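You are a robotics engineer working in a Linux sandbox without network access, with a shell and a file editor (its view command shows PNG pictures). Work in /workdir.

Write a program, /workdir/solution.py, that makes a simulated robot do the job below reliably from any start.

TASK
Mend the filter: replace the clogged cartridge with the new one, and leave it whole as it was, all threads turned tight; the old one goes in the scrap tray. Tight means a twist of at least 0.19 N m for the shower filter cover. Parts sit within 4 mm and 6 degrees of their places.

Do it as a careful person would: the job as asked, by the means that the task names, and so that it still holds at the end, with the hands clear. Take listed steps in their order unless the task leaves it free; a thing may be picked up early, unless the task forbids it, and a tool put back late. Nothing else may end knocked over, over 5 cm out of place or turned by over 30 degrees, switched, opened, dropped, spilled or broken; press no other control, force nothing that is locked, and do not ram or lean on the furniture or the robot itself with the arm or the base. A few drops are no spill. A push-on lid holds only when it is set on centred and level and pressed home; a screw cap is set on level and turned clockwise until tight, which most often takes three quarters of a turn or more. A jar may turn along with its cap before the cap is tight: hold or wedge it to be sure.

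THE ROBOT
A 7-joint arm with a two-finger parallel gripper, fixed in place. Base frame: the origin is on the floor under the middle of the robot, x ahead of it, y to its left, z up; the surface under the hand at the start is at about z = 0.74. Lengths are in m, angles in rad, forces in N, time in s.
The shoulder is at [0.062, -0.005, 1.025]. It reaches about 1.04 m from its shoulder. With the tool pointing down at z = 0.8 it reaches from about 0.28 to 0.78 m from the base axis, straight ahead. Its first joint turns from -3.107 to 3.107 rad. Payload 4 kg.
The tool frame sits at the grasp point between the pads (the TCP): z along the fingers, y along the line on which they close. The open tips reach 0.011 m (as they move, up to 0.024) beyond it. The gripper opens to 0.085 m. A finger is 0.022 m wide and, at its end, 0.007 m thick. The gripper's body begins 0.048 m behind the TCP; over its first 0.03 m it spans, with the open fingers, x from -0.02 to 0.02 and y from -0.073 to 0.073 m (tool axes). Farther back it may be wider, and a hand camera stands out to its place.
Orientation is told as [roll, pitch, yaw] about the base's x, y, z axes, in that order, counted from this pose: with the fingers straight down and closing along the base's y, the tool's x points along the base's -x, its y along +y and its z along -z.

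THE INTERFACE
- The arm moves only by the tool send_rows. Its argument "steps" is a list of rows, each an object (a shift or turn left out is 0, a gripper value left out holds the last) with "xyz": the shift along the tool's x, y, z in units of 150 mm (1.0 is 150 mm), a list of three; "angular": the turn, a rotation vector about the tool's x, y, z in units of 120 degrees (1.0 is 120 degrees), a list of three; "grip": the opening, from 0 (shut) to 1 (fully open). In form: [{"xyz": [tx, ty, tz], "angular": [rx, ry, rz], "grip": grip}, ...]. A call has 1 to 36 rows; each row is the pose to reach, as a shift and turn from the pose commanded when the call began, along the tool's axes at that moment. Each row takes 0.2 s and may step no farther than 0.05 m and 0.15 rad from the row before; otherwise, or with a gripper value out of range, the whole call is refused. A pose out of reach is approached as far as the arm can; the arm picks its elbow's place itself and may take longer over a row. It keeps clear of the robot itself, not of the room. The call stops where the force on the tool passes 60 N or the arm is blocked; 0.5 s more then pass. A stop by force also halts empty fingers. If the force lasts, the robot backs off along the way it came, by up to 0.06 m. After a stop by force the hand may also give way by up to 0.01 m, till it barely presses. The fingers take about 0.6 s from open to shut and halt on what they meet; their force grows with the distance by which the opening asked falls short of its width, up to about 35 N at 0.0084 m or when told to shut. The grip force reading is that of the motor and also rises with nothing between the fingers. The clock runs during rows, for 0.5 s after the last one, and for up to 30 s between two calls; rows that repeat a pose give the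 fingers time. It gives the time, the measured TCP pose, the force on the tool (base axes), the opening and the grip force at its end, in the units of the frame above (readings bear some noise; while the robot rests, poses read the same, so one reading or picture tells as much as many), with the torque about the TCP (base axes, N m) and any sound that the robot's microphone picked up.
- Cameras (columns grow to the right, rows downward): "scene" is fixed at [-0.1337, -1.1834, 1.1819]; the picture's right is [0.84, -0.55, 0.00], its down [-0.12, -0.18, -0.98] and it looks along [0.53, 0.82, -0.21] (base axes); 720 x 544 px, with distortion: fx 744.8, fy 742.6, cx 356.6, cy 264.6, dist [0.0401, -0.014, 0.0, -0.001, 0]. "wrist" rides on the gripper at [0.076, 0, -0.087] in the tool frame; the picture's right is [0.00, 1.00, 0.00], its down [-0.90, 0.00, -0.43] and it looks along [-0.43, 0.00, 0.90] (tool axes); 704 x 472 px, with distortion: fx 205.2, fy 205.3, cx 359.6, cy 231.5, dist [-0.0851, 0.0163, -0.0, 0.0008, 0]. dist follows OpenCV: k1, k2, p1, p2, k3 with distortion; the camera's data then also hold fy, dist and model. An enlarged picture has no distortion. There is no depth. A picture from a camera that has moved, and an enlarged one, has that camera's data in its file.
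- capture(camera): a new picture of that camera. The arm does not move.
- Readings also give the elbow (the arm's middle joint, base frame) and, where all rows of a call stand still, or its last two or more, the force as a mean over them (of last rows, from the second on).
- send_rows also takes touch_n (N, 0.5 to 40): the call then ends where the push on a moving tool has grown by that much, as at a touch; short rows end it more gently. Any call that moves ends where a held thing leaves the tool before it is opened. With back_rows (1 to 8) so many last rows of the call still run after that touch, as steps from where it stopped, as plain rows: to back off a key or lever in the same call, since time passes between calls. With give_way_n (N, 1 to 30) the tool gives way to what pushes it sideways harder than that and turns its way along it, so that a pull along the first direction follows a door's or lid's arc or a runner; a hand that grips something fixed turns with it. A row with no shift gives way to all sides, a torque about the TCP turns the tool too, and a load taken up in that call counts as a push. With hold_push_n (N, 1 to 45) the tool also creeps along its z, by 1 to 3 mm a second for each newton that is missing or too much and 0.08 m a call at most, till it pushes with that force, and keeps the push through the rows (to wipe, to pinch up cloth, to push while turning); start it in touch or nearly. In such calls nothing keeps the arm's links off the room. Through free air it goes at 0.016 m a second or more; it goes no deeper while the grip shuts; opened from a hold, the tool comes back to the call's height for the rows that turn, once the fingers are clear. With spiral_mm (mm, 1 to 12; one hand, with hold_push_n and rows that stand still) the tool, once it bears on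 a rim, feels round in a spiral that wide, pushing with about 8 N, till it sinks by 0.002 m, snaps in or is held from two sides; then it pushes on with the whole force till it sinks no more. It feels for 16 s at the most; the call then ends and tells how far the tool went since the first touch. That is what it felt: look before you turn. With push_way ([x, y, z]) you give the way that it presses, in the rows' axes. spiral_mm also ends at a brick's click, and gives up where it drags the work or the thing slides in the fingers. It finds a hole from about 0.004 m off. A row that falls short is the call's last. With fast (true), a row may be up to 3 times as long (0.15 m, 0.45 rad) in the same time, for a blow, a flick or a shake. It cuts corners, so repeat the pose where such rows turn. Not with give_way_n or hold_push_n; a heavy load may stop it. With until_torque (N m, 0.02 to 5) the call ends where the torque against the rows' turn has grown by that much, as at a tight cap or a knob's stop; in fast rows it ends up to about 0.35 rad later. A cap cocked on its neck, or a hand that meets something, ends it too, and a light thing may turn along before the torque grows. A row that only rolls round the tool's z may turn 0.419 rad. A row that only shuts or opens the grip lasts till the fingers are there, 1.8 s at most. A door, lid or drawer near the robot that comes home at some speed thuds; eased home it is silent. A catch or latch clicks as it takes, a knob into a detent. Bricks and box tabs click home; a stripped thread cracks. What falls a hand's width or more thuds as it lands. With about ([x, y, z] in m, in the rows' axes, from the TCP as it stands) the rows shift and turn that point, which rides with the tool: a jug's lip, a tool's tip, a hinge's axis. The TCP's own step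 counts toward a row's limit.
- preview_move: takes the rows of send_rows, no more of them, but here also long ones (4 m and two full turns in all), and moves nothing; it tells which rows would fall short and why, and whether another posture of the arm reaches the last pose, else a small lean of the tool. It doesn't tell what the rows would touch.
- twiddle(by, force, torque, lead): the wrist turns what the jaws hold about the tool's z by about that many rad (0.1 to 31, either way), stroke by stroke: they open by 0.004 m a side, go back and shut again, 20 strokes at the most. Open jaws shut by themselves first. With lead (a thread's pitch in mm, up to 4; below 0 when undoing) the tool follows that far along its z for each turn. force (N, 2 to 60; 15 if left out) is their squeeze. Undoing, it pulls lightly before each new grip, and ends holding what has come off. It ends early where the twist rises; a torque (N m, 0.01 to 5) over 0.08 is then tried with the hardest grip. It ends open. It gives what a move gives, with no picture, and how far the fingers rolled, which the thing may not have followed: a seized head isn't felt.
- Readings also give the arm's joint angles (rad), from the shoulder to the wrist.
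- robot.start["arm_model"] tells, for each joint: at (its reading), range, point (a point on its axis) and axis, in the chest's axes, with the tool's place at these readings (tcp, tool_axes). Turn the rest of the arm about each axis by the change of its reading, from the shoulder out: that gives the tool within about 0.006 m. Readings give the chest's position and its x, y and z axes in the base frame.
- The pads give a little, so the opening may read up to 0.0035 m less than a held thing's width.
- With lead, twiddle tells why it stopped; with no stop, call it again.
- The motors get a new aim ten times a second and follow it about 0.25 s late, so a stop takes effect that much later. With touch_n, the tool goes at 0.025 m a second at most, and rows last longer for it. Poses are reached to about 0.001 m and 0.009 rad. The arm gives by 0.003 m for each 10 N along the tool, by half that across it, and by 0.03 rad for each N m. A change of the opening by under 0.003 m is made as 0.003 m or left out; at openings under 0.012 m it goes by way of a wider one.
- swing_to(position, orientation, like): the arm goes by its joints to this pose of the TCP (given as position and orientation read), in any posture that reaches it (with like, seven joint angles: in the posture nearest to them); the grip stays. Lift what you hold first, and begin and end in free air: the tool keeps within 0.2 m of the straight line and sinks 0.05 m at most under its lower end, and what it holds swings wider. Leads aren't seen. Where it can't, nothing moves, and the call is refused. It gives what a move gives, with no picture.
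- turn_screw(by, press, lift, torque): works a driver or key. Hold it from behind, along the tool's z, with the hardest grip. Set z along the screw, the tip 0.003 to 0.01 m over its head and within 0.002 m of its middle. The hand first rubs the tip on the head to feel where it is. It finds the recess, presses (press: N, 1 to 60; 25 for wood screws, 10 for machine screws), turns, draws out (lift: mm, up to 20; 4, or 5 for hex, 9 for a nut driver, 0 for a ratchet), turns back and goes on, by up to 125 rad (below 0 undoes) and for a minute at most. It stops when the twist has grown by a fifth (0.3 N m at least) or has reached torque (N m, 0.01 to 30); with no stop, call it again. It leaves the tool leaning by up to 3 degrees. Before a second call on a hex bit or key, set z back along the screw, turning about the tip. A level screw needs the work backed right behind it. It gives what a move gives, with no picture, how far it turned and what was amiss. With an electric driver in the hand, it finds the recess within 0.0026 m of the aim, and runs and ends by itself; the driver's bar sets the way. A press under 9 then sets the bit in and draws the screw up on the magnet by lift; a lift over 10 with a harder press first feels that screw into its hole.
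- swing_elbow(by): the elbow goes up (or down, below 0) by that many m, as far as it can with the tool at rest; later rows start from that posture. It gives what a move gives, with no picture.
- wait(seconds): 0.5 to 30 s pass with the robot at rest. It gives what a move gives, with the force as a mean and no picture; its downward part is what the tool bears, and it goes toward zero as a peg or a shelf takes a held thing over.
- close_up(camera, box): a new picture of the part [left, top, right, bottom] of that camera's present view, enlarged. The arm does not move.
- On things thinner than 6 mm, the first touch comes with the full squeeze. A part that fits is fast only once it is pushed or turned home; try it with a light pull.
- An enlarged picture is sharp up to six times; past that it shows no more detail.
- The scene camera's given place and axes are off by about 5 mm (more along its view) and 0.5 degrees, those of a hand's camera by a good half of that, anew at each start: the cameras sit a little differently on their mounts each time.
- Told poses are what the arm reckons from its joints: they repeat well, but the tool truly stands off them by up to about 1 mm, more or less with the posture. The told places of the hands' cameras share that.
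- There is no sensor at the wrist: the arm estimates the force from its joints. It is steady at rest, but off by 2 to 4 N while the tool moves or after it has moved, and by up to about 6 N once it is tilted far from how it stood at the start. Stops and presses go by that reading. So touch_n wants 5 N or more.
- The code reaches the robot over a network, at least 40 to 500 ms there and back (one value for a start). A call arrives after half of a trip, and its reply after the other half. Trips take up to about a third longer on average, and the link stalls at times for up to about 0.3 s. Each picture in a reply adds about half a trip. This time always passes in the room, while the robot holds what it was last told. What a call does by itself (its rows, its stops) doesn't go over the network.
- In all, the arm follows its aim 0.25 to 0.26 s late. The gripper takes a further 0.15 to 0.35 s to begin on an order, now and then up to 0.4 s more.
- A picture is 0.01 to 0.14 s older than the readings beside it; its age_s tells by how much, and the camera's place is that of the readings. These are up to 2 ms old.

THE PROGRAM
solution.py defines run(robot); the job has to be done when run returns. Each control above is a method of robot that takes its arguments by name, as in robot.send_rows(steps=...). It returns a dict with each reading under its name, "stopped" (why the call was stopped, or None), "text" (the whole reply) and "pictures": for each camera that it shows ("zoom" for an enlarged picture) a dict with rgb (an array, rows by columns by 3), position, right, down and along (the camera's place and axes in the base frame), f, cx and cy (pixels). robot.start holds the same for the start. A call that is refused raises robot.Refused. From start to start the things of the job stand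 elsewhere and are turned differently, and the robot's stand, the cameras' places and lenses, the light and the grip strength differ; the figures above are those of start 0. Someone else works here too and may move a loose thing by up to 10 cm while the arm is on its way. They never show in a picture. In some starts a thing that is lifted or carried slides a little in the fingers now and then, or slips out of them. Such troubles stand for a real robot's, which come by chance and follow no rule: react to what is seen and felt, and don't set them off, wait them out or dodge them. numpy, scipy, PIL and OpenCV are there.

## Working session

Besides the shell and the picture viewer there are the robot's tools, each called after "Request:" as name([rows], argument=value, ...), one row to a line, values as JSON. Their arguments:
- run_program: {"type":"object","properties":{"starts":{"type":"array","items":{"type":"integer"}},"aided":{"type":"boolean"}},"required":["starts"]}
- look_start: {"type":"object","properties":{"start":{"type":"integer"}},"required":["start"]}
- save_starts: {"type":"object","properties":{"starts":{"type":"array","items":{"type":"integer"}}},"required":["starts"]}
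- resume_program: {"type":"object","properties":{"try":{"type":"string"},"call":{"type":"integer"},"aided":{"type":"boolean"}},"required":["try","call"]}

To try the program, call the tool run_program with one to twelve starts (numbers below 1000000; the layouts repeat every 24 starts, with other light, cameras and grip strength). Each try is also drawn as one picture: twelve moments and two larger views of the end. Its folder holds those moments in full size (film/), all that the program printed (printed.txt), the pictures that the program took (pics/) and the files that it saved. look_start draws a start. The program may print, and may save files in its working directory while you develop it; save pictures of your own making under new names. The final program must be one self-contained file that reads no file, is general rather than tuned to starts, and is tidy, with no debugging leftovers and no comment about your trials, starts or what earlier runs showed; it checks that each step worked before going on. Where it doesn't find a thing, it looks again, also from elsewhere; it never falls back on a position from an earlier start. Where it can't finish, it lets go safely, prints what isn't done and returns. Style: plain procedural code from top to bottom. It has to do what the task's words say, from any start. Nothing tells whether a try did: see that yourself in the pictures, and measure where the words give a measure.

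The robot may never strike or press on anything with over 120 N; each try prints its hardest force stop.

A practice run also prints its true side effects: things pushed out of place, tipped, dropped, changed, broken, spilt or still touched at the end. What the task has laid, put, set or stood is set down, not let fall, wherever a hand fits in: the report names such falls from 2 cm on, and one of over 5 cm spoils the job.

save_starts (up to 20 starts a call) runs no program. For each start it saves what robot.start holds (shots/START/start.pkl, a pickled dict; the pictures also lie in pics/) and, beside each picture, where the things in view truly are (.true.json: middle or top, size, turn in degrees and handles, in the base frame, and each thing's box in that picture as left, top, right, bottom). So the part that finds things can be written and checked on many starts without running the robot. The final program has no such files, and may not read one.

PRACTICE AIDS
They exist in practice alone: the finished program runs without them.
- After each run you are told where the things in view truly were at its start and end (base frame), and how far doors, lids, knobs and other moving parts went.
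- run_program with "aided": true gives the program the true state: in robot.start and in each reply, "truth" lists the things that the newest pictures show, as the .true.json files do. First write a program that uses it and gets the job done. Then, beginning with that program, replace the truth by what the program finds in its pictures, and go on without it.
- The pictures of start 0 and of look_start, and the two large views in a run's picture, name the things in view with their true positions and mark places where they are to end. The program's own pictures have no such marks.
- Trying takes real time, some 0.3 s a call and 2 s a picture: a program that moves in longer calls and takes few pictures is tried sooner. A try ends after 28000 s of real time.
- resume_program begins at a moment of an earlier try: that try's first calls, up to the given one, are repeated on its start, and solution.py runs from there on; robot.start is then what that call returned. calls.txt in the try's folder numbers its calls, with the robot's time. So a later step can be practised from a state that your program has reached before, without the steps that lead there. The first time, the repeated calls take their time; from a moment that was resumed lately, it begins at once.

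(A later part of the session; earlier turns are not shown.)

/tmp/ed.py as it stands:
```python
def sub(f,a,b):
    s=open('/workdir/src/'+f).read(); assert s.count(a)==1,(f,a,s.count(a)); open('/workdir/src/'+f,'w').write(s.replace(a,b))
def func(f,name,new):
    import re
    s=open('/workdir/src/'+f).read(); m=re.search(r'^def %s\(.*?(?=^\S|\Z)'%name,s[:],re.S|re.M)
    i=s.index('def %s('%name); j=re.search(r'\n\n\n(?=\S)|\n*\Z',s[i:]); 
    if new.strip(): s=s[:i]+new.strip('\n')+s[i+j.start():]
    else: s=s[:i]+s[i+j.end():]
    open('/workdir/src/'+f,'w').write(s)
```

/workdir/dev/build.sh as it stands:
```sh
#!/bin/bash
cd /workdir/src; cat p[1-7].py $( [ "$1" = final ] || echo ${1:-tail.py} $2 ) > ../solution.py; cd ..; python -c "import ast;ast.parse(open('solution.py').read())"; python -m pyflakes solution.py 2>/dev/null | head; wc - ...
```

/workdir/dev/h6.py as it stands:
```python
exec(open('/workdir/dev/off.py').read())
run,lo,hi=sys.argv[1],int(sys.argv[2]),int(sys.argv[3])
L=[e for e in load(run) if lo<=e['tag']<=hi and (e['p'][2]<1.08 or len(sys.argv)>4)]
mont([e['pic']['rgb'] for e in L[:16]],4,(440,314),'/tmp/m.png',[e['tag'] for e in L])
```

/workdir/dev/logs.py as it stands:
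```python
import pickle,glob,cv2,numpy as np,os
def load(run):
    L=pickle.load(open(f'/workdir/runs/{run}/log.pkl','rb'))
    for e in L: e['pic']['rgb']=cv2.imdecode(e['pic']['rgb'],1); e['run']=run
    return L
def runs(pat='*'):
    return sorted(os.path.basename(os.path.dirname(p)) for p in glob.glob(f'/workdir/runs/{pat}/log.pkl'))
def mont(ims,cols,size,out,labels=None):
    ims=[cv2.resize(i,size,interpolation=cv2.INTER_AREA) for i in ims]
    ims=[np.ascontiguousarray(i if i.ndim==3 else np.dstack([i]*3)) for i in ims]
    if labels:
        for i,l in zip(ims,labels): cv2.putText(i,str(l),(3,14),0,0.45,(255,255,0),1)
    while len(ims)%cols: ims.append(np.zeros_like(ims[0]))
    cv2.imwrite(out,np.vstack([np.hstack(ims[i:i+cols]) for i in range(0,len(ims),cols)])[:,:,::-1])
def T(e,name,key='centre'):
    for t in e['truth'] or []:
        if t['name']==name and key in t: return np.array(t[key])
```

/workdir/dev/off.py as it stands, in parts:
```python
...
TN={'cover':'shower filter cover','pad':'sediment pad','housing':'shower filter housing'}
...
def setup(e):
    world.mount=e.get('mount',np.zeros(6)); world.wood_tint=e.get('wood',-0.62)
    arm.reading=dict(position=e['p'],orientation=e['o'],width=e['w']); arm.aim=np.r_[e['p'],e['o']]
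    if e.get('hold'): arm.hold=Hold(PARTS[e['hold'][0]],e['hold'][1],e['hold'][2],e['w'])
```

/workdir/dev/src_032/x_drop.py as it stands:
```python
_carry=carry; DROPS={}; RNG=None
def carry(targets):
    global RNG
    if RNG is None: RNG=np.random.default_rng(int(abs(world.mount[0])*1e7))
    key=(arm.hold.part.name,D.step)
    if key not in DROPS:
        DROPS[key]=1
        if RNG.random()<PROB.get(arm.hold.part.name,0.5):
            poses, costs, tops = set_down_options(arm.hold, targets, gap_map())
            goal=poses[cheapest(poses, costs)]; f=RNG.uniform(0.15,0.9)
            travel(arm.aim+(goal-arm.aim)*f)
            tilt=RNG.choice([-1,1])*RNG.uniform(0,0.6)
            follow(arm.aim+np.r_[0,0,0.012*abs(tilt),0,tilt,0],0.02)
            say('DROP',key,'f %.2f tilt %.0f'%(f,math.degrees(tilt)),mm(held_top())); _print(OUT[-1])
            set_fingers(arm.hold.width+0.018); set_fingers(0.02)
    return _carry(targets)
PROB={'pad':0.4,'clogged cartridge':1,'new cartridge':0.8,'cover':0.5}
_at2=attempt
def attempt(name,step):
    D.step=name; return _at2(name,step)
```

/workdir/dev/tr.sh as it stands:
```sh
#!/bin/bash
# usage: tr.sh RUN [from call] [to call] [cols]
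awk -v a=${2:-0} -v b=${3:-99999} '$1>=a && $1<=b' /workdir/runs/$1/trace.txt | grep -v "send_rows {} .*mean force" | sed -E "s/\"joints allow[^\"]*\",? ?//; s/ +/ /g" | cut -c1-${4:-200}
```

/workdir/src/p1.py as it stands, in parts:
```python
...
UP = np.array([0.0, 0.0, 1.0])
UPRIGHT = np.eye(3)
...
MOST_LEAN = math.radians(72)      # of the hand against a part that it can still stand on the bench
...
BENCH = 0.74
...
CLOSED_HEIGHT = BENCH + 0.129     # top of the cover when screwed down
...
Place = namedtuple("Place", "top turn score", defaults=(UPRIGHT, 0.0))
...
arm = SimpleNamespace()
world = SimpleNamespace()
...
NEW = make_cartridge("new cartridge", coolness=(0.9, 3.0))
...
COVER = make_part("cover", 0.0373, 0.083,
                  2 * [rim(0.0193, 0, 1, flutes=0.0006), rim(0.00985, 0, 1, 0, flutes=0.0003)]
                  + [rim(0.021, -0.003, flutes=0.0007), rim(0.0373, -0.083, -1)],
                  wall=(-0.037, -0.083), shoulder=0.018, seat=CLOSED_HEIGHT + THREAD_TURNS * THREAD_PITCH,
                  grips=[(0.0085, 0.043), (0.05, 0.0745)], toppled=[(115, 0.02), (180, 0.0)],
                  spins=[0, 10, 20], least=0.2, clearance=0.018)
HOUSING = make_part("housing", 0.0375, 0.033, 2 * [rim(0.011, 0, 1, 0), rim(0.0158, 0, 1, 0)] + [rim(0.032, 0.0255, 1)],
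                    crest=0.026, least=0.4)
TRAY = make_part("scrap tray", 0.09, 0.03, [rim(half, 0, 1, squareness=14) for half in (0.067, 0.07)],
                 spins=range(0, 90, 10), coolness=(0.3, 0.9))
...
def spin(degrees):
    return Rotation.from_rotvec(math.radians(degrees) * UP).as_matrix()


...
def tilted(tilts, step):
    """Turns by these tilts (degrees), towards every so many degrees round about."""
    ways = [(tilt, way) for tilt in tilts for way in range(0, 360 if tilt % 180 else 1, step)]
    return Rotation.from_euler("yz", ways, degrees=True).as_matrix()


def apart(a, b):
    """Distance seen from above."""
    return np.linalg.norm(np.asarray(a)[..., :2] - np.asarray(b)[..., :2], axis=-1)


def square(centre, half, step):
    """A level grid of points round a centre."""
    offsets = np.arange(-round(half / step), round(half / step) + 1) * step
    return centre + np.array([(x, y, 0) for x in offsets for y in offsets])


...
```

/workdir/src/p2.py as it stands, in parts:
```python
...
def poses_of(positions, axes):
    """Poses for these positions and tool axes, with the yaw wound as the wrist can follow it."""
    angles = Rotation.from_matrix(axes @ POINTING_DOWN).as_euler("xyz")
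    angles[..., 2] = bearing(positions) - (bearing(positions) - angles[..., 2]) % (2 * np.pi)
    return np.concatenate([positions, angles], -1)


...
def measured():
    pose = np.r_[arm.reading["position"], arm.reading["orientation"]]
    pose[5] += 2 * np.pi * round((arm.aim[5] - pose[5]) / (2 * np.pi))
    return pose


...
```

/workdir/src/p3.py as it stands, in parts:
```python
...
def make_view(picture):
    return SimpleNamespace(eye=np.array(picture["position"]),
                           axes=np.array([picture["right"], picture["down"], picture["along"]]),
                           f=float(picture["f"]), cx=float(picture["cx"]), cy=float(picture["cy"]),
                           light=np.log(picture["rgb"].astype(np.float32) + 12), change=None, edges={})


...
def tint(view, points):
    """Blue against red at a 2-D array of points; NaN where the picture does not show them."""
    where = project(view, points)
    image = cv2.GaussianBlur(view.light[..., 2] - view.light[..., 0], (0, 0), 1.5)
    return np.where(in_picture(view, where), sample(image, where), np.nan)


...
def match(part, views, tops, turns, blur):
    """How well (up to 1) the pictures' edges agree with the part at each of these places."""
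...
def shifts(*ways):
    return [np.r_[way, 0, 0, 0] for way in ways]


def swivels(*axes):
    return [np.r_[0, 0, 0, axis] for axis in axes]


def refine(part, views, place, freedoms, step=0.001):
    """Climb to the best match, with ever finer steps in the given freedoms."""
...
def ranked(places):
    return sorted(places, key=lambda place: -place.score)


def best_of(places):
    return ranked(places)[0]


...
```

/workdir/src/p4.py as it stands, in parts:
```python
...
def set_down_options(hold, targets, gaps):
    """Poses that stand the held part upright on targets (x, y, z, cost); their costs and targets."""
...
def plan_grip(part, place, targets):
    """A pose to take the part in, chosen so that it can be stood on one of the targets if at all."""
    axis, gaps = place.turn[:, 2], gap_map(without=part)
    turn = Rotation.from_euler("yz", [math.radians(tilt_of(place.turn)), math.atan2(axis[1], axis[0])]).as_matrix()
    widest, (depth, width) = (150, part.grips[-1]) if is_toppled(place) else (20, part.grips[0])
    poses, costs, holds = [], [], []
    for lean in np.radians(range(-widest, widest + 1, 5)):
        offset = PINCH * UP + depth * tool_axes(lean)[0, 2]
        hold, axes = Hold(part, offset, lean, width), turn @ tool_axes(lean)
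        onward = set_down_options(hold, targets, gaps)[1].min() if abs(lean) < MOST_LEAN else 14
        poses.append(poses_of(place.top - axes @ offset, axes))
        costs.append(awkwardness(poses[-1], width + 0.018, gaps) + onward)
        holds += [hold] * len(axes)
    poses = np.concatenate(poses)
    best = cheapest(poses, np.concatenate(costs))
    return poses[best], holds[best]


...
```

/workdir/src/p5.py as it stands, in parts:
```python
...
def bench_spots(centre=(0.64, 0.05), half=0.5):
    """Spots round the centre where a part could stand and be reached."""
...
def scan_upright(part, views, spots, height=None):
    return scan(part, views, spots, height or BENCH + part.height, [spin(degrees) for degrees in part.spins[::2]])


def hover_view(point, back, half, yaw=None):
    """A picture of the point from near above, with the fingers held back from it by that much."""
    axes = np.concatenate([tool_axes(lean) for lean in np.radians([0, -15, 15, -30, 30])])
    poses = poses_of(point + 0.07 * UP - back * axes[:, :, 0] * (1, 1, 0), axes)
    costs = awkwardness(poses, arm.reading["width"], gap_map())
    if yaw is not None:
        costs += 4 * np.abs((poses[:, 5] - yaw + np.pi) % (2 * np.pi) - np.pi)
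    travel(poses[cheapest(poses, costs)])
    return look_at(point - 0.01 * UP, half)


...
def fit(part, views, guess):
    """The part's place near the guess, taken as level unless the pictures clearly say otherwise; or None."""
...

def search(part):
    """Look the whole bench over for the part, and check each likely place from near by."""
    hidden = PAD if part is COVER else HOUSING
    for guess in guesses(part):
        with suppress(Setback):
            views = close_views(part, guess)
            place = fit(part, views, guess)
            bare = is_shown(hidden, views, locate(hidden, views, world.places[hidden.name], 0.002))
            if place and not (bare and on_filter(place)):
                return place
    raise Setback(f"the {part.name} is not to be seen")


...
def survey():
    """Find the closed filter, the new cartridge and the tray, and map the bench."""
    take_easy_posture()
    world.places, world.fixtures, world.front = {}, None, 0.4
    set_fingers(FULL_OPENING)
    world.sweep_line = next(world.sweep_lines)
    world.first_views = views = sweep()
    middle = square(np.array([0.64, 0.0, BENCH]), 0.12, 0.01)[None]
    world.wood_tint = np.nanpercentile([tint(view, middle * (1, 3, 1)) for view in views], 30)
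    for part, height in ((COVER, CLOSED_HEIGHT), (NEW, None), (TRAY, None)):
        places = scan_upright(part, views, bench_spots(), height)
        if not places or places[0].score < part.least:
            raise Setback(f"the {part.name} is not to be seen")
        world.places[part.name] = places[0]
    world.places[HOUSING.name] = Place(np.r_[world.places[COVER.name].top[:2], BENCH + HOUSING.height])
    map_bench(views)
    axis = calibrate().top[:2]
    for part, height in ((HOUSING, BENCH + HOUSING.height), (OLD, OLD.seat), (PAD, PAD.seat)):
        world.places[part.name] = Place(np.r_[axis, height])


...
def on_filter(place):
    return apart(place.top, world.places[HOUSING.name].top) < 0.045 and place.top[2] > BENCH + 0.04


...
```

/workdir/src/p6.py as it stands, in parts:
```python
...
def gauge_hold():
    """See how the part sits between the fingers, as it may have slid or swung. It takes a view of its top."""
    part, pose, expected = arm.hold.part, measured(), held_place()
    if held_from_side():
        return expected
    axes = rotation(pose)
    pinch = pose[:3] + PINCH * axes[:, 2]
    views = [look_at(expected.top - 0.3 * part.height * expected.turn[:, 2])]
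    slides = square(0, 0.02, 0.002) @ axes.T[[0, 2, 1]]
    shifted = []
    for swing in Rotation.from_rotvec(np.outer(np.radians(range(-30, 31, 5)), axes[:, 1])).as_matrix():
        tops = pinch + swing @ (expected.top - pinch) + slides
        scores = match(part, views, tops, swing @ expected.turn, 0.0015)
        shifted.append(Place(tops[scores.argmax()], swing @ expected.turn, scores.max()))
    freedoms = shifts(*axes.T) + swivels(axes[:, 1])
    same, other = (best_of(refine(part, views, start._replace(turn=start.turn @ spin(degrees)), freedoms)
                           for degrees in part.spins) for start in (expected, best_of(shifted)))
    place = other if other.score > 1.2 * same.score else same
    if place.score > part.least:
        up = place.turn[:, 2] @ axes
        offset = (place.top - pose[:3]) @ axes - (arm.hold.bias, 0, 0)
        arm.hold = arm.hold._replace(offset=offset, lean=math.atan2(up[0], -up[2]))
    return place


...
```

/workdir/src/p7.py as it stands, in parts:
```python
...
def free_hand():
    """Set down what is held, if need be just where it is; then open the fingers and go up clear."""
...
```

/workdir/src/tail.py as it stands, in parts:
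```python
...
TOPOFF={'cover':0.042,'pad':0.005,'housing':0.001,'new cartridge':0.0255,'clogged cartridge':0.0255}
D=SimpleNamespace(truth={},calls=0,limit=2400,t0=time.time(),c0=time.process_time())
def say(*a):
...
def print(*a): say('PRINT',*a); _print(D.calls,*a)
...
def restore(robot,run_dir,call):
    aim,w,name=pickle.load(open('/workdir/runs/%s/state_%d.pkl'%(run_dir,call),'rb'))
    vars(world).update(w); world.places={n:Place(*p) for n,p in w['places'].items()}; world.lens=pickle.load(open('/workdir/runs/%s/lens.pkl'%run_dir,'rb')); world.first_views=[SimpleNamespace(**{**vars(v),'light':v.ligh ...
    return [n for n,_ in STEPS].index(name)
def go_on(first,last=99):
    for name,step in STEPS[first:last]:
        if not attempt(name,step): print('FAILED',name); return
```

```bash
cd /workdir; cat > /tmp/e9.py <<'EOF'
import sys; sys.path.insert(0,'/tmp')
from ed import *
sub('p4.py','''        onward = set_down_options(hold, targets, gaps)[1].min() if abs(lean) < MOST_LEAN else 14
''','''        standing = abs(lean) < MOST_LEAN
        onward = set_down_options(hold, targets, gaps)[1].min() if standing else targets[:, 3].min() + 20
''')
sub('p5.py','''def search(part):''','''def cocked_guess(part, views):
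    """The best place for a part that has come down on the filter at any tilt."""
    seat = np.r_[world.places[HOUSING.name].top[:2], part.seat - part.height / 2]
    middles = np.concatenate([square(seat + rise * UP, 0.024, 0.004) for rise in np.arange(9) * 0.006])
    starts = [best_top(part, views, middles + turn[:, 2] * part.height / 2, turn, 0.002)
              for turn in tilted(range(0, 91, 15), 30)]
    return best_of(refine(part, views, start, shifts(*UPRIGHT) + swivels(*start.turn.T[:2]), 0.002)
                   for start in ranked(starts)[:8])


def search(part):''')
sub('p5.py','''            place = fit(part, views, guess)
            bare =''','''            place = fit(part, views, cocked_guess(part, views) if part.toppled and on_filter(guess) else guess)
            bare =''')
func('p3.py','locate','''def best_top(part, views, tops, turn, blur=0.0015):
    scores = match(part, views, tops, turn, blur)
    return Place(tops[scores.argmax()], turn, scores.max())


def locate(part, views, guess, half=0.016):
    """The best place near the guess, at its height and with its tilt."""
    tops = square(guess.top, half, 0.002)
    starts = [best_top(part, views, tops, guess.turn @ spin(degrees)) for degrees in part.spins]
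    return best_of(refine(part, views, start, shifts(*UPRIGHT[:2])) for start in starts)
''')
sub('p6.py','''    shifted = []
    for swing in Rotation.from_rotvec(np.outer(np.radians(range(-30, 31, 5)), axes[:, 1])).as_matrix():
        tops = pinch + swing @ (expected.top - pinch) + slides
        scores = match(part, views, tops, swing @ expected.turn, 0.0015)
        shifted.append(Place(tops[scores.argmax()], swing @ expected.turn, scores.max()))
''','''    swings = Rotation.from_rotvec(np.outer(np.radians(range(-30, 31, 5)), axes[:, 1])).as_matrix()
    shifted = [best_top(part, views, pinch + swing @ (expected.top - pinch) + slides, swing @ expected.turn)
               for swing in swings]
''')
EOF
python /tmp/e9.py; dev/tr.sh 036_start100 110 700 170 | grep -v "preview short\|guess \|gauge\|send_rows" | head -90; ls runs/036_start99/*.pkl
```

```text
120 264.9 DROP cover tilt 6 [624.0, 108.2, 852.6] filter [59.7, 108.2]
122 268.0 carry SETBACK the cover slipped out of the fingers
122 268.0 PRINT Trying to set the cover aside: the cover slipped out of the fingers.
150 339.5 fit cover [615.5, 243.1, 761.5] tilt 115.8 sc 0.33 err [-1.4, 0.2, 1.8] true tilt 116
151 339.5 grip cover [601.4, 200.5, 796.3] [0.0, -1.0, -108.0] lean 115
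184 425.1 fit cover [603.0, 155.7, 762.1] tilt 114.7 sc 0.28 err [-2.0, 0.9, 1.6] true tilt 116
187 425.1 grip cover [641.1, 130.9, 796.0] [0.0, 0.0, -33.0] lean 115
220 507.8 fit cover [602.8, 155.8, 761.7] tilt 114.7 sc 0.28 err [-1.5, 1.1, 1.3] true tilt 116
221 507.8 grip cover [631.2, 135.2, 789.8] [23.0, -53.0, -43.0] lean 60
235 544.1 carried [654.3, 150.1, 823.0] [643.5, 147.1, 797.5] [0.0, 60.0, -165.0]
239 550.0 touch True excess [0.7, -0.5, 3.8]
248 562.0 fit cover [654.4, 149.7, 822.9] tilt 0.6 sc 0.45 err [-0.3, -0.1, -1.1] true tilt 0
248 562.0 == set the pad aside real 730 cpu 177
258 577.6 fit pad [565.1, 0.3, 841.0] tilt 0.0 sc 0.50 err [-0.9, 0.3, 0.0] true tilt 0
259 577.6 grip pad [565.1, 0.3, 854.0] [0.0, 0.0, -90.0] lean 0
276 607.5 DROP pad tilt 9 [676.3, 8.9, 817.2] filter [111.9, 8.9]
278 610.6 carry SETBACK the pad slipped out of the fingers
278 610.6 PRINT Trying to set the pad aside: the pad slipped out of the fingers.
303 656.3 fit pad [678.6, 7.4, 751.0] tilt 0.0 sc 0.60 err [-0.4, 0.4, 1.0] true tilt 0
303 656.3 == put the clogged cartridge in the tray real 823 cpu 190
307 663.1 MOVED [654.4, 149.7, 822.9] cover [728.9, 189.5, 823.0] tilt 0.0 sc 0.27 err [-1.1, -0.5, -1.0] true tilt 0
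313 672.5 fit scrap tray [566.4, 342.1, 768.9] tilt 0.0 sc 0.67 err [-0.6, 0.1]
319 679.2 fit clogged cartridge [565.3, 0.1, 830.0] tilt 0.0 sc 0.53 err [-0.7, 0.1, -0.5] true tilt 0
320 679.2 grip clogged cartridge [565.3, 0.1, 826.0] [0.0, 0.0, -90.0] lean 0
336 704.9 carried [566.4, 342.1, 803.0] [567.4, 342.9, 840.3] [0.0, 1.0, -120.0]
342 713.8 touch True excess [0.6, 0.9, -1.3]
351 722.4 fit clogged cartridge [568.0, 344.3, 802.1] tilt 0.2 sc 0.61 err [-1.1, 0.2, -0.4] true tilt 0
357 727.0 fit scrap tray [566.4, 342.4, 769.1] tilt 0.0 sc 0.63 err [-0.6, 0.4]
357 727.0 == fit the new cartridge real 893 cpu 200
367 743.5 fit housing [564.5, -0.1, 772.6] tilt 0.0 sc 0.69 err [-0.5, -0.1, -0.4] true tilt 0
373 752.4 fit new cartridge [769.1, 113.2, 798.6] tilt 0.0 sc 0.69 err [-0.9, 0.3, 0.1] true tilt 0
374 752.4 grip new cartridge [767.2, 114.4, 794.4] [0.0, -10.0, -30.0] lean -10
385 770.0 DROP new cartridge tilt 0 [769.3, 114.1, 834.0] filter [204.8, 114.2]
387 773.1 PRINT Trying to fit the new cartridge: the new cartridge slipped out of the fingers.
410 842.3 fit new cartridge [767.4, 113.9, 798.9] tilt 0.0 sc 0.67 err [-1.6, -0.1, 0.4] true tilt 0
416 853.7 fit new cartridge [767.4, 113.8, 799.0] tilt 0.0 sc 0.66 err [-1.6, -0.3, 0.5] true tilt 0
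422 860.5 fit housing [564.5, -0.1, 772.0] tilt 0.0 sc 0.68 err [-0.5, -0.1, -1.0] true tilt 0
428 869.3 fit new cartridge [767.4, 114.0, 798.4] tilt 0.0 sc 0.68 err [-1.6, 0.0, -0.1] true tilt 0
429 869.3 grip new cartridge [765.0, 116.4, 793.9] [0.0, -15.0, -45.0] lean -15
443 893.2 carried [564.5, -0.1, 831.0] [564.5, 3.5, 866.3] [0.0, -14.0, -90.0]
448 900.9 touch True excess [0.0, 0.3, -0.7]
457 909.1 fit new cartridge [564.4, 0.8, 830.0] tilt 0.1 sc 0.64 err [-0.7, -0.3, -1.5] true tilt 0
457 909.1 == fit the pad real 1090 cpu 249
467 923.3 fit new cartridge [564.2, 0.6, 829.8] tilt 0.1 sc 0.57 err [-0.8, -0.4, -1.7] true tilt 0
478 938.6 fit pad [678.5, 7.4, 750.9] tilt 0.0 sc 0.60 err [-0.5, 0.4, 0.9] true tilt 0
479 938.6 grip pad [678.5, 7.4, 763.9] [0.0, 0.0, -45.0] lean 0
495 964.6 carry SETBACK the pad slipped out of the fingers
495 964.6 PRINT Trying to fit the pad: the pad slipped out of the fingers.
524 1009.7 fit pad [657.8, 7.5, 749.4] tilt 0.0 sc 0.60 err [-1.3, 0.5, -0.6] true tilt 0
535 1019.5 fit pad [657.9, 7.6, 748.9] tilt 0.0 sc 0.58 err [-1.1, 0.6, -1.1] true tilt 0
541 1027.2 fit new cartridge [564.2, 0.8, 829.8] tilt 0.1 sc 0.60 err [-0.8, -0.3, -1.7] true tilt 0
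554 1040.2 fit pad [657.6, 7.6, 748.7] tilt 0.0 sc 0.52 err [-1.4, 0.6, -1.3] true tilt 0
555 1040.2 grip pad [657.6, 7.6, 761.7] [0.0, 0.0, -180.0] lean 0
572 1067.1 DROP pad tilt -0 [581.0, 5.4, 862.0] filter [16.5, 5.5]
574 1070.2 carry SETBACK the pad slipped out of the fingers
574 1070.2 PRINT Trying to fit the pad: the pad slipped out of the fingers.
599 1117.5 fit pad [704.0, -11.2, 750.4] tilt 0.0 sc 0.67 err [-1.0, 0.8, 0.4] true tilt 0
607 1132.7 fit pad [704.1, -11.1, 751.1] tilt 0.0 sc 0.70 err [-0.9, 0.9, 1.1] true tilt 0
613 1137.8 fit new cartridge [564.5, 0.9, 830.2] tilt 0.1 sc 0.65 err [-0.6, -0.1, -1.3] true tilt 0
621 1152.6 fit pad [704.0, -11.2, 750.9] tilt 0.0 sc 0.67 err [-1.0, 0.8, 0.9] true tilt 0
622 1152.6 grip pad [704.0, -10.1, 763.8] [0.0, -5.0, -90.0] lean -5
637 1176.9 carried [564.5, 0.9, 841.0] [564.9, 2.2, 875.2] [0.0, -4.0, -90.0]
641 1182.2 touch True excess [0.1, 0.2, 0.1]
652 1194.2 fit pad [564.8, 0.8, 841.0] tilt 0.3 sc 0.54 err [-1.2, 0.8, -0.0] true tilt 0
652 1194.2 == set the cover on real 1368 cpu 276
662 1209.6 fit cover [729.4, 189.8, 822.4] tilt 0.0 sc 0.48 err [-0.6, -0.2, -1.6] true tilt 0
668 1215.8 fit pad [564.7, 0.9, 840.8] tilt 0.3 sc 0.51 err [-1.3, 0.9, -0.2] true tilt 0
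674 1221.2 fit cover [729.5, 189.6, 822.0] tilt 0.0 sc 0.43 err [-0.5, -0.4, -2.0] true tilt 0
675 1221.2 grip cover [729.2, 188.5, 826.5] [-0.0, 5.0, -105.0] lean 5
690 1245.1 DROP cover tilt -4 [647.1, 89.4, 871.6] filter [82.6, 89.4]
692 1248.1 carry SETBACK the cover slipped out of the fingers
692 1248.1 PRINT Trying to set the cover on: the cover slipped out of the fingers.
runs/036_start99/first.pkl
runs/036_start99/lens.pkl
runs/036_start99/log.pkl
runs/036_start99/state_0.pkl
runs/036_start99/state_129.pkl
runs/036_start99/state_181.pkl
runs/036_start99/state_22.pkl
runs/036_start99/state_93.pkl
```

```bash
cd /workdir; dev/build.sh tail.py x_drop.py; rm -rf dev/src_037; cp -r src dev/src_037
```

```text
1455 solution.py
```

Request:
run_program(starts=[99,102,103,104], aided=true)

```text
start 99: the program ran to its end; ended at 1258 s after 1181 calls; force stops 0; side effects: none; picture: runs/037_start99/film.png
truly, at the start (base frame, m): new cartridge middle [0.644, -0.258, 0.773], turned 30.0 degrees; shower filter cover middle [0.715, -0.05, 0.827], turned -90.0 degrees; scrap tray top [0.72, 0.27, 0.744], turned -90.0 degrees; shower filter housing middle [0.715, -0.05, 0.772], turned -90.0 degrees
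truly, at the end (base frame, m): new cartridge middle [0.644, -0.258, 0.773], turned 30.0 degrees; sediment pad middle [0.714, -0.05, 0.836], turned -89.0 degrees; shower filter cover middle [0.826, 0.318, 0.778], turned 147.0 degrees; clogged cartridge middle [0.714, -0.05, 0.805], turned -89.0 degrees; scrap tray top [0.719, 0.285, 0.744], turned -90.0 degrees; shower filter housing middle [0.715, -0.05, 0.772], turned -89.0 degrees
121 Trying to set the cover aside: the cover slipped out of the fingers.
217 Trying to set the cover aside: the cover is not to be seen.
328 Trying to set the cover aside: the cover is not to be seen.
439 Trying to set the cover aside: the cover is not to be seen.
568 Trying to set the cover aside: the cover is not to be seen.
697 Trying to set the cover aside: the cover is not to be seen.
808 Trying to set the cover aside: the cover is not to be seen.
937 Trying to set the cover aside: the cover is not to be seen.
1066 Trying to set the cover aside: the cover is not to be seen.
1177 Trying to set the cover aside: the cover is not to be seen.
1181 Not done: set the cover aside, set the pad aside, put the clogged cartridge in the tray, fit the new cartridge, fit the pad, set the cover on, screw the cover tight, move the hand clear.
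1181 1258.0 end real 2146 cpu 616

start 102: the program ran to its end; ended at 1238 s after 700 calls; force stops 0; side effects: none; picture: runs/037_start102/film.png
truly, at the start (base frame, m): new cartridge middle [0.63, -0.12, 0.773], turned 95.0 degrees; shower filter cover middle [0.665, 0.05, 0.827], turned -90.0 degrees; scrap tray top [0.67, 0.37, 0.744], turned -90.0 degrees; shower filter housing middle [0.665, 0.05, 0.772], turned -90.0 degrees; leaflet middle [0.815, -0.225, 0.873], turned -90.0 degrees
truly, at the end (base frame, m): shower filter cover middle [0.665, 0.05, 0.827], turned -92.0 degrees; clogged cartridge middle [0.67, 0.371, 0.777], turned -59.0 degrees; scrap tray top [0.67, 0.37, 0.744], turned -90.0 degrees; shower filter housing middle [0.665, 0.05, 0.772], turned -94.0 degrees; scrap tray middle [0.67, 0.37, 0.755], turned -90.0 degrees
118 Trying to set the cover aside: the cover slipped out of the fingers.
217 Trying to put the clogged cartridge in the tray: the clogged cartridge slipped out of the fingers.
348 Trying to fit the new cartridge: the new cartridge slipped out of the fingers.
547 Trying to set the cover on: the cover slipped out of the fingers.
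699 The cover is tightened with 0.59 N m.
700 The filter is mended.
700 1237.7 end real 1559 cpu 273

start 103: the program ran to its end; ended at 1017 s after 605 calls; force stops 0; side effects: none; picture: runs/037_start103/film.png
truly, at the start (base frame, m): new cartridge middle [0.596, -0.091, 0.773], turned -49.0 degrees; shower filter cover middle [0.715, -0.05, 0.827], turned -90.0 degrees; scrap tray top [0.72, 0.27, 0.744], turned -90.0 degrees
truly, at the end (base frame, m): shower filter cover middle [0.715, -0.05, 0.827], turned -97.0 degrees; clogged cartridge middle [0.721, 0.266, 0.777], turned -160.0 degrees; scrap tray top [0.719, 0.265, 0.744], turned -90.0 degrees; shower filter housing middle [0.715, -0.05, 0.772], turned -94.0 degrees; scrap tray middle [0.719, 0.265, 0.755], turned -90.0 degrees
120 Trying to set the cover aside: the cover slipped out of the fingers.
216 Trying to put the clogged cartridge in the tray: the clogged cartridge slipped out of the fingers.
359 Trying to fit the pad: the pad slipped out of the fingers.
604 The cover is tightened with 0.51 N m.
605 The filter is mended.
605 1016.7 end real 1349 cpu 180

start 104: the program ran to its end; ended at 1334 s after 740 calls; force stops 0; side effects: none; picture: runs/037_start104/film.png
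truly, at the start (base frame, m): new cartridge middle [0.625, -0.056, 0.773], turned -122.0 degrees; shower filter cover middle [0.715, 0.05, 0.827], turned -90.0 degrees; scrap tray top [0.72, 0.37, 0.744], turned -90.0 degrees; leaflet middle [0.867, -0.211, 0.873], turned -90.0 degrees
truly, at the end (base frame, m): shower filter cover middle [0.715, 0.05, 0.827], turned -52.0 degrees; clogged cartridge middle [0.719, 0.375, 0.777], turned -88.0 degrees; scrap tray top [0.72, 0.37, 0.744], turned -90.0 degrees; shower filter housing middle [0.715, 0.05, 0.772], turned -94.0 degrees; scrap tray middle [0.72, 0.37, 0.755], turned -90.0 degrees
10 Trying to find the parts: the cover is not to be seen.
22 Trying to find the parts: the cover is not to be seen.
145 Trying to set the cover aside: the cover slipped out of the fingers.
247 Trying to set the cover aside: the cover is not to be seen.
376 Trying to put the clogged cartridge in the tray: the clogged cartridge slipped out of the fingers.
480 Trying to fit the new cartridge: the new cartridge slipped out of the fingers.
739 The cover is tightened with 0.65 N m.
740 The filter is mended.
740 1334.2 end real 1682 cpu 346
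```

```bash
cd /workdir; dev/tr.sh 037_start104 0 50 260; echo; dev/tr.sh 037_start99 118 217 170 | grep -v "send_rows" | awk '!/preview short/ || (n++<4)'; python dev/h6.py 037_start104 0 34 all
```

```text
 0 0.0 == find the parts real 0 cpu 0
 10 21.1 PRINT Trying to find the parts: the cover is not to be seen.
 22 43.0 PRINT Trying to find the parts: the cover is not to be seen.
 34 63.5 map front 0.525 ['cover [710.0, 46.0, 869.0] tilt 0.0 sc 0.27 err [-5.0, -4.0, 0.0] true tilt 0', 'new cartridge [619.9, -57.0, 799.0] tilt 0.0 sc 0.59 err [-5.1, -1.0, 0.5] true tilt 0', 'scrap tray [712.4, 365.5, 770.0] tilt 0.0 sc 0.47 err [-7.6, -
 46 93.8 calib cover [714.1, 50.0, 869.0] tilt 0.0 sc 0.42 err [-0.9, -0.0, 0.0] true tilt 0 mount [1.4, -0.1, -6.3, 1.4, -1.1, 1.2]
 46 93.8 == unscrew the cover real 118 cpu 37

119 286.8 DROP cover tilt -0 [690.8, 71.8, 880.7] filter [-22.6, 121.9]
121 290.0 carry SETBACK the cover slipped out of the fingers
121 290.0 PRINT Trying to set the cover aside: the cover slipped out of the fingers.
138 317.5 guess cover [805.3, 282.6, 760.0] tilt 114.8 sc 0.33 err [-4.2, -1.0, -0.4] true tilt 116
138 317.5 guess cover [693.9, -64.2, 875.0] tilt 29.9 sc 0.17 err [-132.0, -361.2, 60.6] true tilt 116
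138 317.5 guess cover [688.9, -52.6, 902.0] tilt 15.0 sc 0.17 err [-138.3, -359.8, 83.4] true tilt 116
138 317.5 guess cover [882.0, 306.6, 760.0] tilt 115.0 sc 0.14 err [83.3, -37.9, -0.2] true tilt 116
139 317.5 preview short would fall short: row 7, 8, 9 (row 7: joint 4 at its end (1 is at the shoulder); short by 0.042 m and 0.052 rad; another posture of the arm reache
140 317.5 preview short would fall short: row 7, 8, 9 (row 7: joint 4 at its end (1 is at the shoulder); short by 0.03 m and 0.035 rad; another posture of the arm reaches
141 317.5 preview short would fall short: row 7, 8, 9 (row 7: joint 4 at its end (1 is at the shoulder); short by 0.023 m and 0.035 rad; another posture of the arm reache
142 317.5 preview short would fall short: row 7, 8, 9 (row 7: joint 4 at its end (1 is at the shoulder); short by 0.022 m and 0.052 rad; another posture of the arm reache
169 358.4 fit None
175 373.4 fit None
207 395.2 fit None
217 402.1 fit None
217 402.1 PRINT Trying to set the cover aside: the cover is not to be seen.
```

View /tmp/m.png

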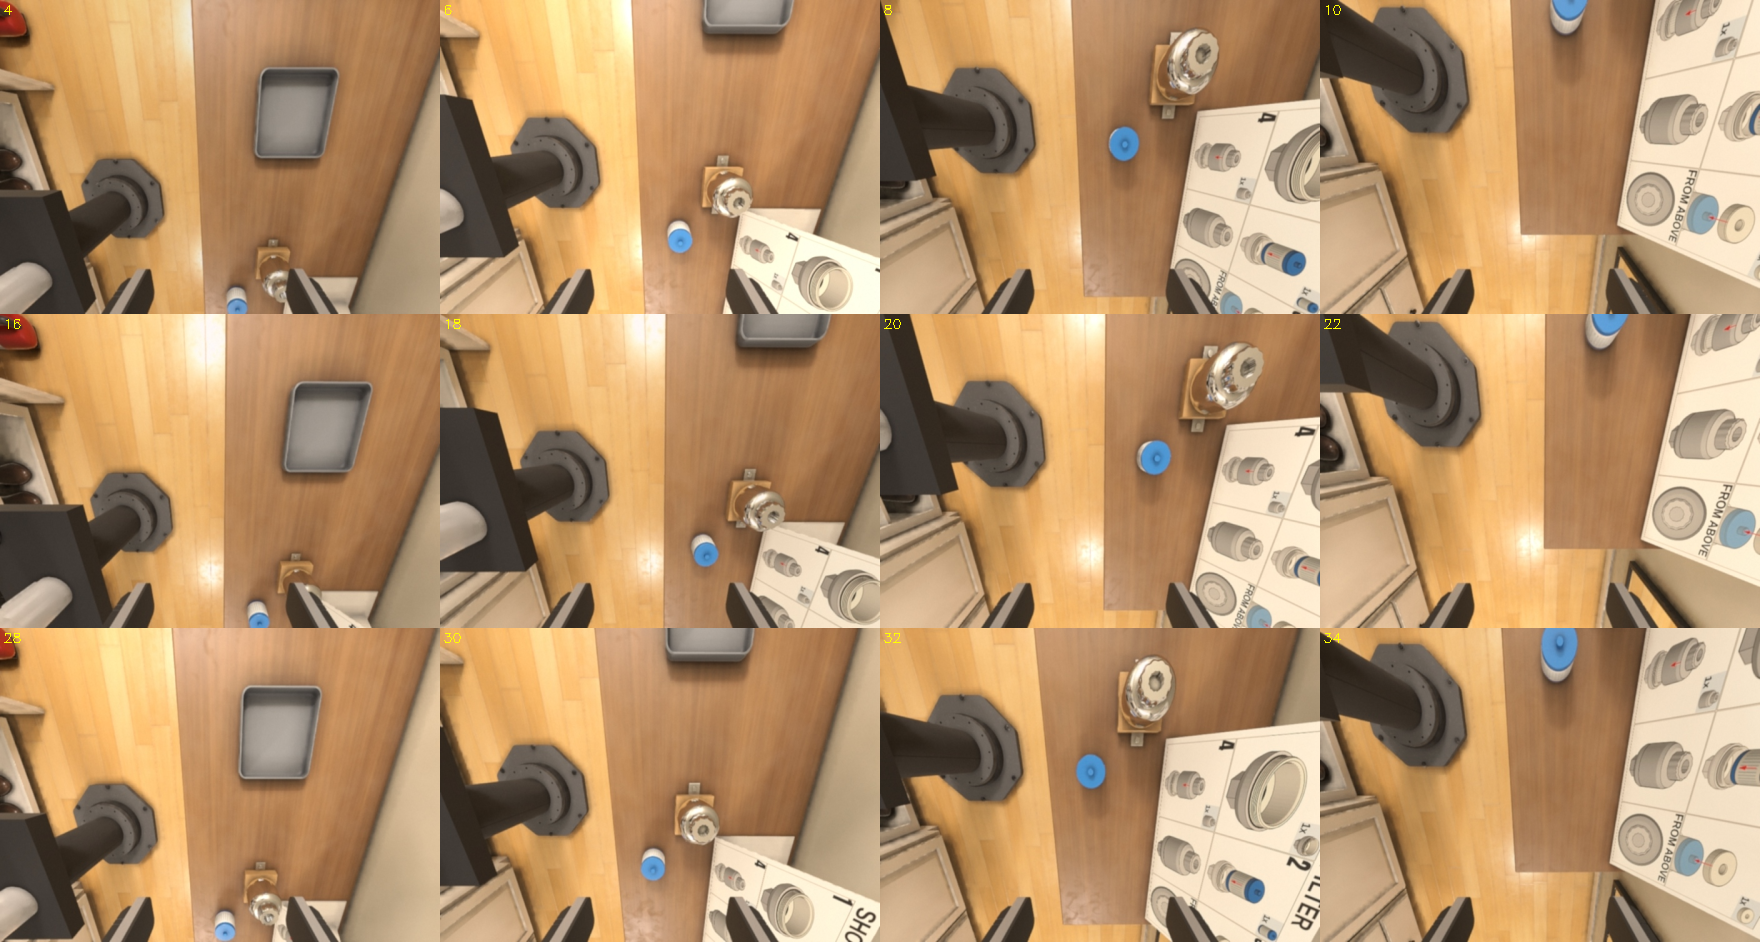

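```bash
cd /workdir; cat > dev/h10.py <<'EOF'
exec(open('/workdir/dev/off.py').read())
import glob
for d in sorted(glob.glob('/workdir/runs/03[2-7]_*')):
    r=d.split('/')[-1]
    if r.startswith('034'): continue
    L=load(r)
    for k in ([0,4,8] if r=='037_start104' else [0]):
        E=L[k:k+4]; setup(E[0]); world.mount=np.zeros(6); world.places={}; world.fixtures=None; world.front=0.4; world.strayed=set()
        views=[make_view(e['pic']) for e in E]
        middle = square(np.array([0.64, 0.0, BENCH]), 0.12, 0.01)[None]
        world.wood_tint = np.nanpercentile([tint(view, middle * (1, 3, 1)) for view in views], 30)
        out=[]
        for part,h in ((COVER,CLOSED_HEIGHT),(NEW,None),(TRAY,None)):
            P=scan_upright(part,views,bench_spots(),h)
            t=[T(e,TN.get(part.name,part.name)) for e in L[:12]]; t=[x for x in t if x is not None]
            out.append('%s %.2f/%.2f e%.0f'%(part.name[:5],P[0].score,P[1].score if len(P)>1 else 0,1000*apart(P[0].top,t[0]) if t else -1) if P else 'none')
        print(r,k,' | '.join(out),flush=True)
EOF
timeout 560 python dev/h10.py
```

```text
032_start72 0 cover 0.40/0.18 e1 | new c 0.52/0.52 e2 | scrap 0.53/0.37 e1
032_start74 0 cover 0.35/0.15 e5 | new c 0.53/0.00 e4 | scrap 0.55/0.49 e5
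032_start76 0 cover 0.40/0.18 e0 | new c 0.50/0.00 e1 | scrap 0.60/0.39 e0
032_start78 0 cover 0.39/0.15 e2 | new c 0.58/0.58 e2 | scrap 0.47/0.41 e5
032_start79 0 cover 0.29/0.11 e3 | new c 0.50/0.50 e4 | scrap 0.51/0.43 e3
032_start81 0 cover 0.34/0.16 e1 | new c 0.50/0.00 e1 | scrap 0.45/0.37 e4
033_start83 0 cover 0.28/0.16 e4 | new c 0.51/0.25 e3 | scrap 0.47/0.47 e4
033_start84 0 cover 0.31/0.12 e4 | new c 0.49/0.49 e3 | scrap 0.53/0.39 e3
033_start85 0 cover 0.39/0.16 e4 | new c 0.58/0.19 e3 | scrap 0.54/0.36 e5
033_start87 0 cover 0.38/0.15 e2 | new c 0.51/0.00 e1 | scrap 0.48/0.42 e9
035_start88 0 cover 0.30/0.13 e3 | new c 0.46/0.17 e2 | scrap 0.49/0.36 e1
035_start89 0 cover 0.27/0.16 e2 | new c 0.49/0.49 e2 | scrap 0.61/0.61 e1
035_start90 0 cover 0.32/0.14 e2 | new c 0.53/0.53 e1 | scrap 0.55/0.55 e2
035_start91 0 cover 0.31/0.16 e3 | new c 0.52/0.00 e4 | scrap 0.47/0.39 e3
035_start96 0 cover 0.33/0.12 e3 | new c 0.49/0.17 e4 | scrap 0.50/0.39 e3
035_start97 0 cover 0.41/0.14 e2 | new c 0.58/0.00 e2 | scrap 0.44/0.42 e2
036_start100 0 cover 0.44/0.17 e1 | new c 0.57/0.00 e1 | scrap 0.46/0.38 e5
036_start101 0 cover 0.44/0.13 e4 | new c 0.55/0.16 e4 | scrap 0.46/0.37 e7
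036_start98 0 cover 0.28/0.12 e1 | new c 0.48/0.00 e1 | scrap 0.52/0.38 e2
036_start99 0 cover 0.26/0.11 e2 | new c 0.44/0.20 e3 | scrap 0.50/0.50 e4
037_start102 0 cover 0.37/0.17 e3 | new c 0.52/0.52 e4 | scrap 0.54/0.38 e4
037_start103 0 cover 0.27/0.10 e2 | new c 0.45/0.18 e2 | scrap 0.48/0.38 e1
037_start104 0 cover 0.20/0.15 e6 | new c 0.56/0.26 e6 | scrap 0.46/0.38 e7
037_start104 4 cover 0.18/0.15 e8 | new c 0.52/0.52 e6 | scrap 0.43/0.41 e13
037_start104 8 cover 0.27/0.13 e6 | new c 0.59/0.59 e5 | scrap 0.47/0.47 e9
037_start99 0 cover 0.26/0.14 e2 | new c 0.43/0.43 e3 | scrap 0.49/0.49 e4
```

```bash
cd /workdir; cat > /tmp/e10.py <<'EOF'
import sys; sys.path.insert(0,'/tmp')
from ed import *
sub('p5.py','if not places or places[0].score < part.least:','if not places or places[0].score < 0.7 * part.least:')
sub('p5.py','''np.radians([0, -15, 15, -30, 30])])
    poses = poses_of(point + 0.07 * UP - back * axes[:, :, 0] * (1, 1, 0), axes)''','''np.radians(range(-60, 61, 15))])
    poses = poses_of(point - 0.07 * axes[:, :, 2] - back * axes[:, :, 0] * (1, 1, 0), axes)''')
EOF
python /tmp/e10.py; sed -n 112,124p runs/037_start99/calls.txt; cat > src/x_res.py <<'EOF'
def MAIN(robot):
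    first=restore(robot,'037_start99',RES_STATE)
    arm.aim=measured(); world.strayed.add('cover'); world.places['cover']=Place(np.array([0.69,0.07,0.823]))
    free_hand(); go_on(first,first+1)
EOF
ls runs/037_start99/state*; dev/tr.sh 037_start99 88 95 100
```

```text
112 274.6 s send_rows
113 276.6 s send_rows
114 276.8 s close_up
115 280.6 s send_rows
116 281.9 s send_rows
117 282.1 s close_up
118 283.7 s preview_move
119 286.8 s send_rows
120 289.1 s wait
121 290.0 s send_rows
122 291.3 s send_rows
123 293.6 s send_rows
124 296.1 s send_rows
runs/037_start99/state_0.pkl
runs/037_start99/state_22.pkl
runs/037_start99/state_94.pkl
 94 245.8 fit cover [712.9, -50.7, 874.9] tilt 0.0 sc 0.48 err [-1.1, -0.7, -0.1] true tilt 0
 94 245.8 == set the cover aside real 299 cpu 27
```

```bash
cd /workdir; sed -i 's/RES_STATE/94/' src/x_res.py; dev/build.sh tail.py x_res.py; sed -i 's/limit=2400/limit=900/' solution.py
```

```text
1415 solution.py
```

Request:
resume_program(try="037_start99", call=121, aided=true)

```text
start 99: the program ran to its end; ended at 818 s after 542 calls; force stops 0; side effects: none; picture: runs/038_start99/film.png
truly, at the start (base frame, m): new cartridge middle [0.644, -0.258, 0.773], turned 30.0 degrees; shower filter cover middle [0.715, -0.05, 0.827], turned -90.0 degrees; scrap tray top [0.72, 0.27, 0.744], turned -90.0 degrees; shower filter housing middle [0.715, -0.05, 0.772], turned -90.0 degrees
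truly, at the end (base frame, m): new cartridge middle [0.644, -0.258, 0.773], turned 30.0 degrees; sediment pad middle [0.714, -0.05, 0.836], turned -89.0 degrees; shower filter cover middle [0.824, 0.319, 0.778], turned 148.0 degrees; clogged cartridge middle [0.714, -0.05, 0.805], turned -89.0 degrees; scrap tray top [0.718, 0.285, 0.744], turned -89.0 degrees; leaflet middle [0.874, -0.336, 0.873], turned -89.0 degrees; shower filter housing middle [0.715, -0.05, 0.772], turned -89.0 degrees
232 Trying to set the cover aside: the cover is not to be seen.
371 Trying to set the cover aside: the cover is not to be seen.
463 Trying to set the cover aside: the arm cannot reach there.
618 Trying to set the cover aside: the arm cannot reach there.
    ~~~~~~^^^^^^^^^^^^^^^^^^^^^^^^^^^^^^^
  File "solution.py", line 690, in travel
    if follow(path, step, turn) or np.abs(arm.aim - path[-1]).max() < 0.02:
       ~~~~~~^^^^^^^^^^^^^^^^^^
  File "solution.py", line 222, in follow
    if not send(rows_to(chunk), chunk[-1], **options):
           ~~~~^^^^^^^^^^^^^^^^^^^^^^^^^^^^^^^^^^^^^^
  File "solution.py", line 194, in send
    arm.reading = arm.robot.send_rows(steps=rows, **options)
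                  ~~~~~~~~~~~~~~~~~~~^^^^^^^^^^^^^^^^^^^^^^^
  File "solution.py", line 1356, in f
    if time.time()-D.t0>D.limit: raise RuntimeError('time guard')
                                 ^^^^^^^^^^^^^^^^^^^^^^^^^^^^^^^^
RuntimeError: time guard

637  787.9 end real 900 cpu 259
```

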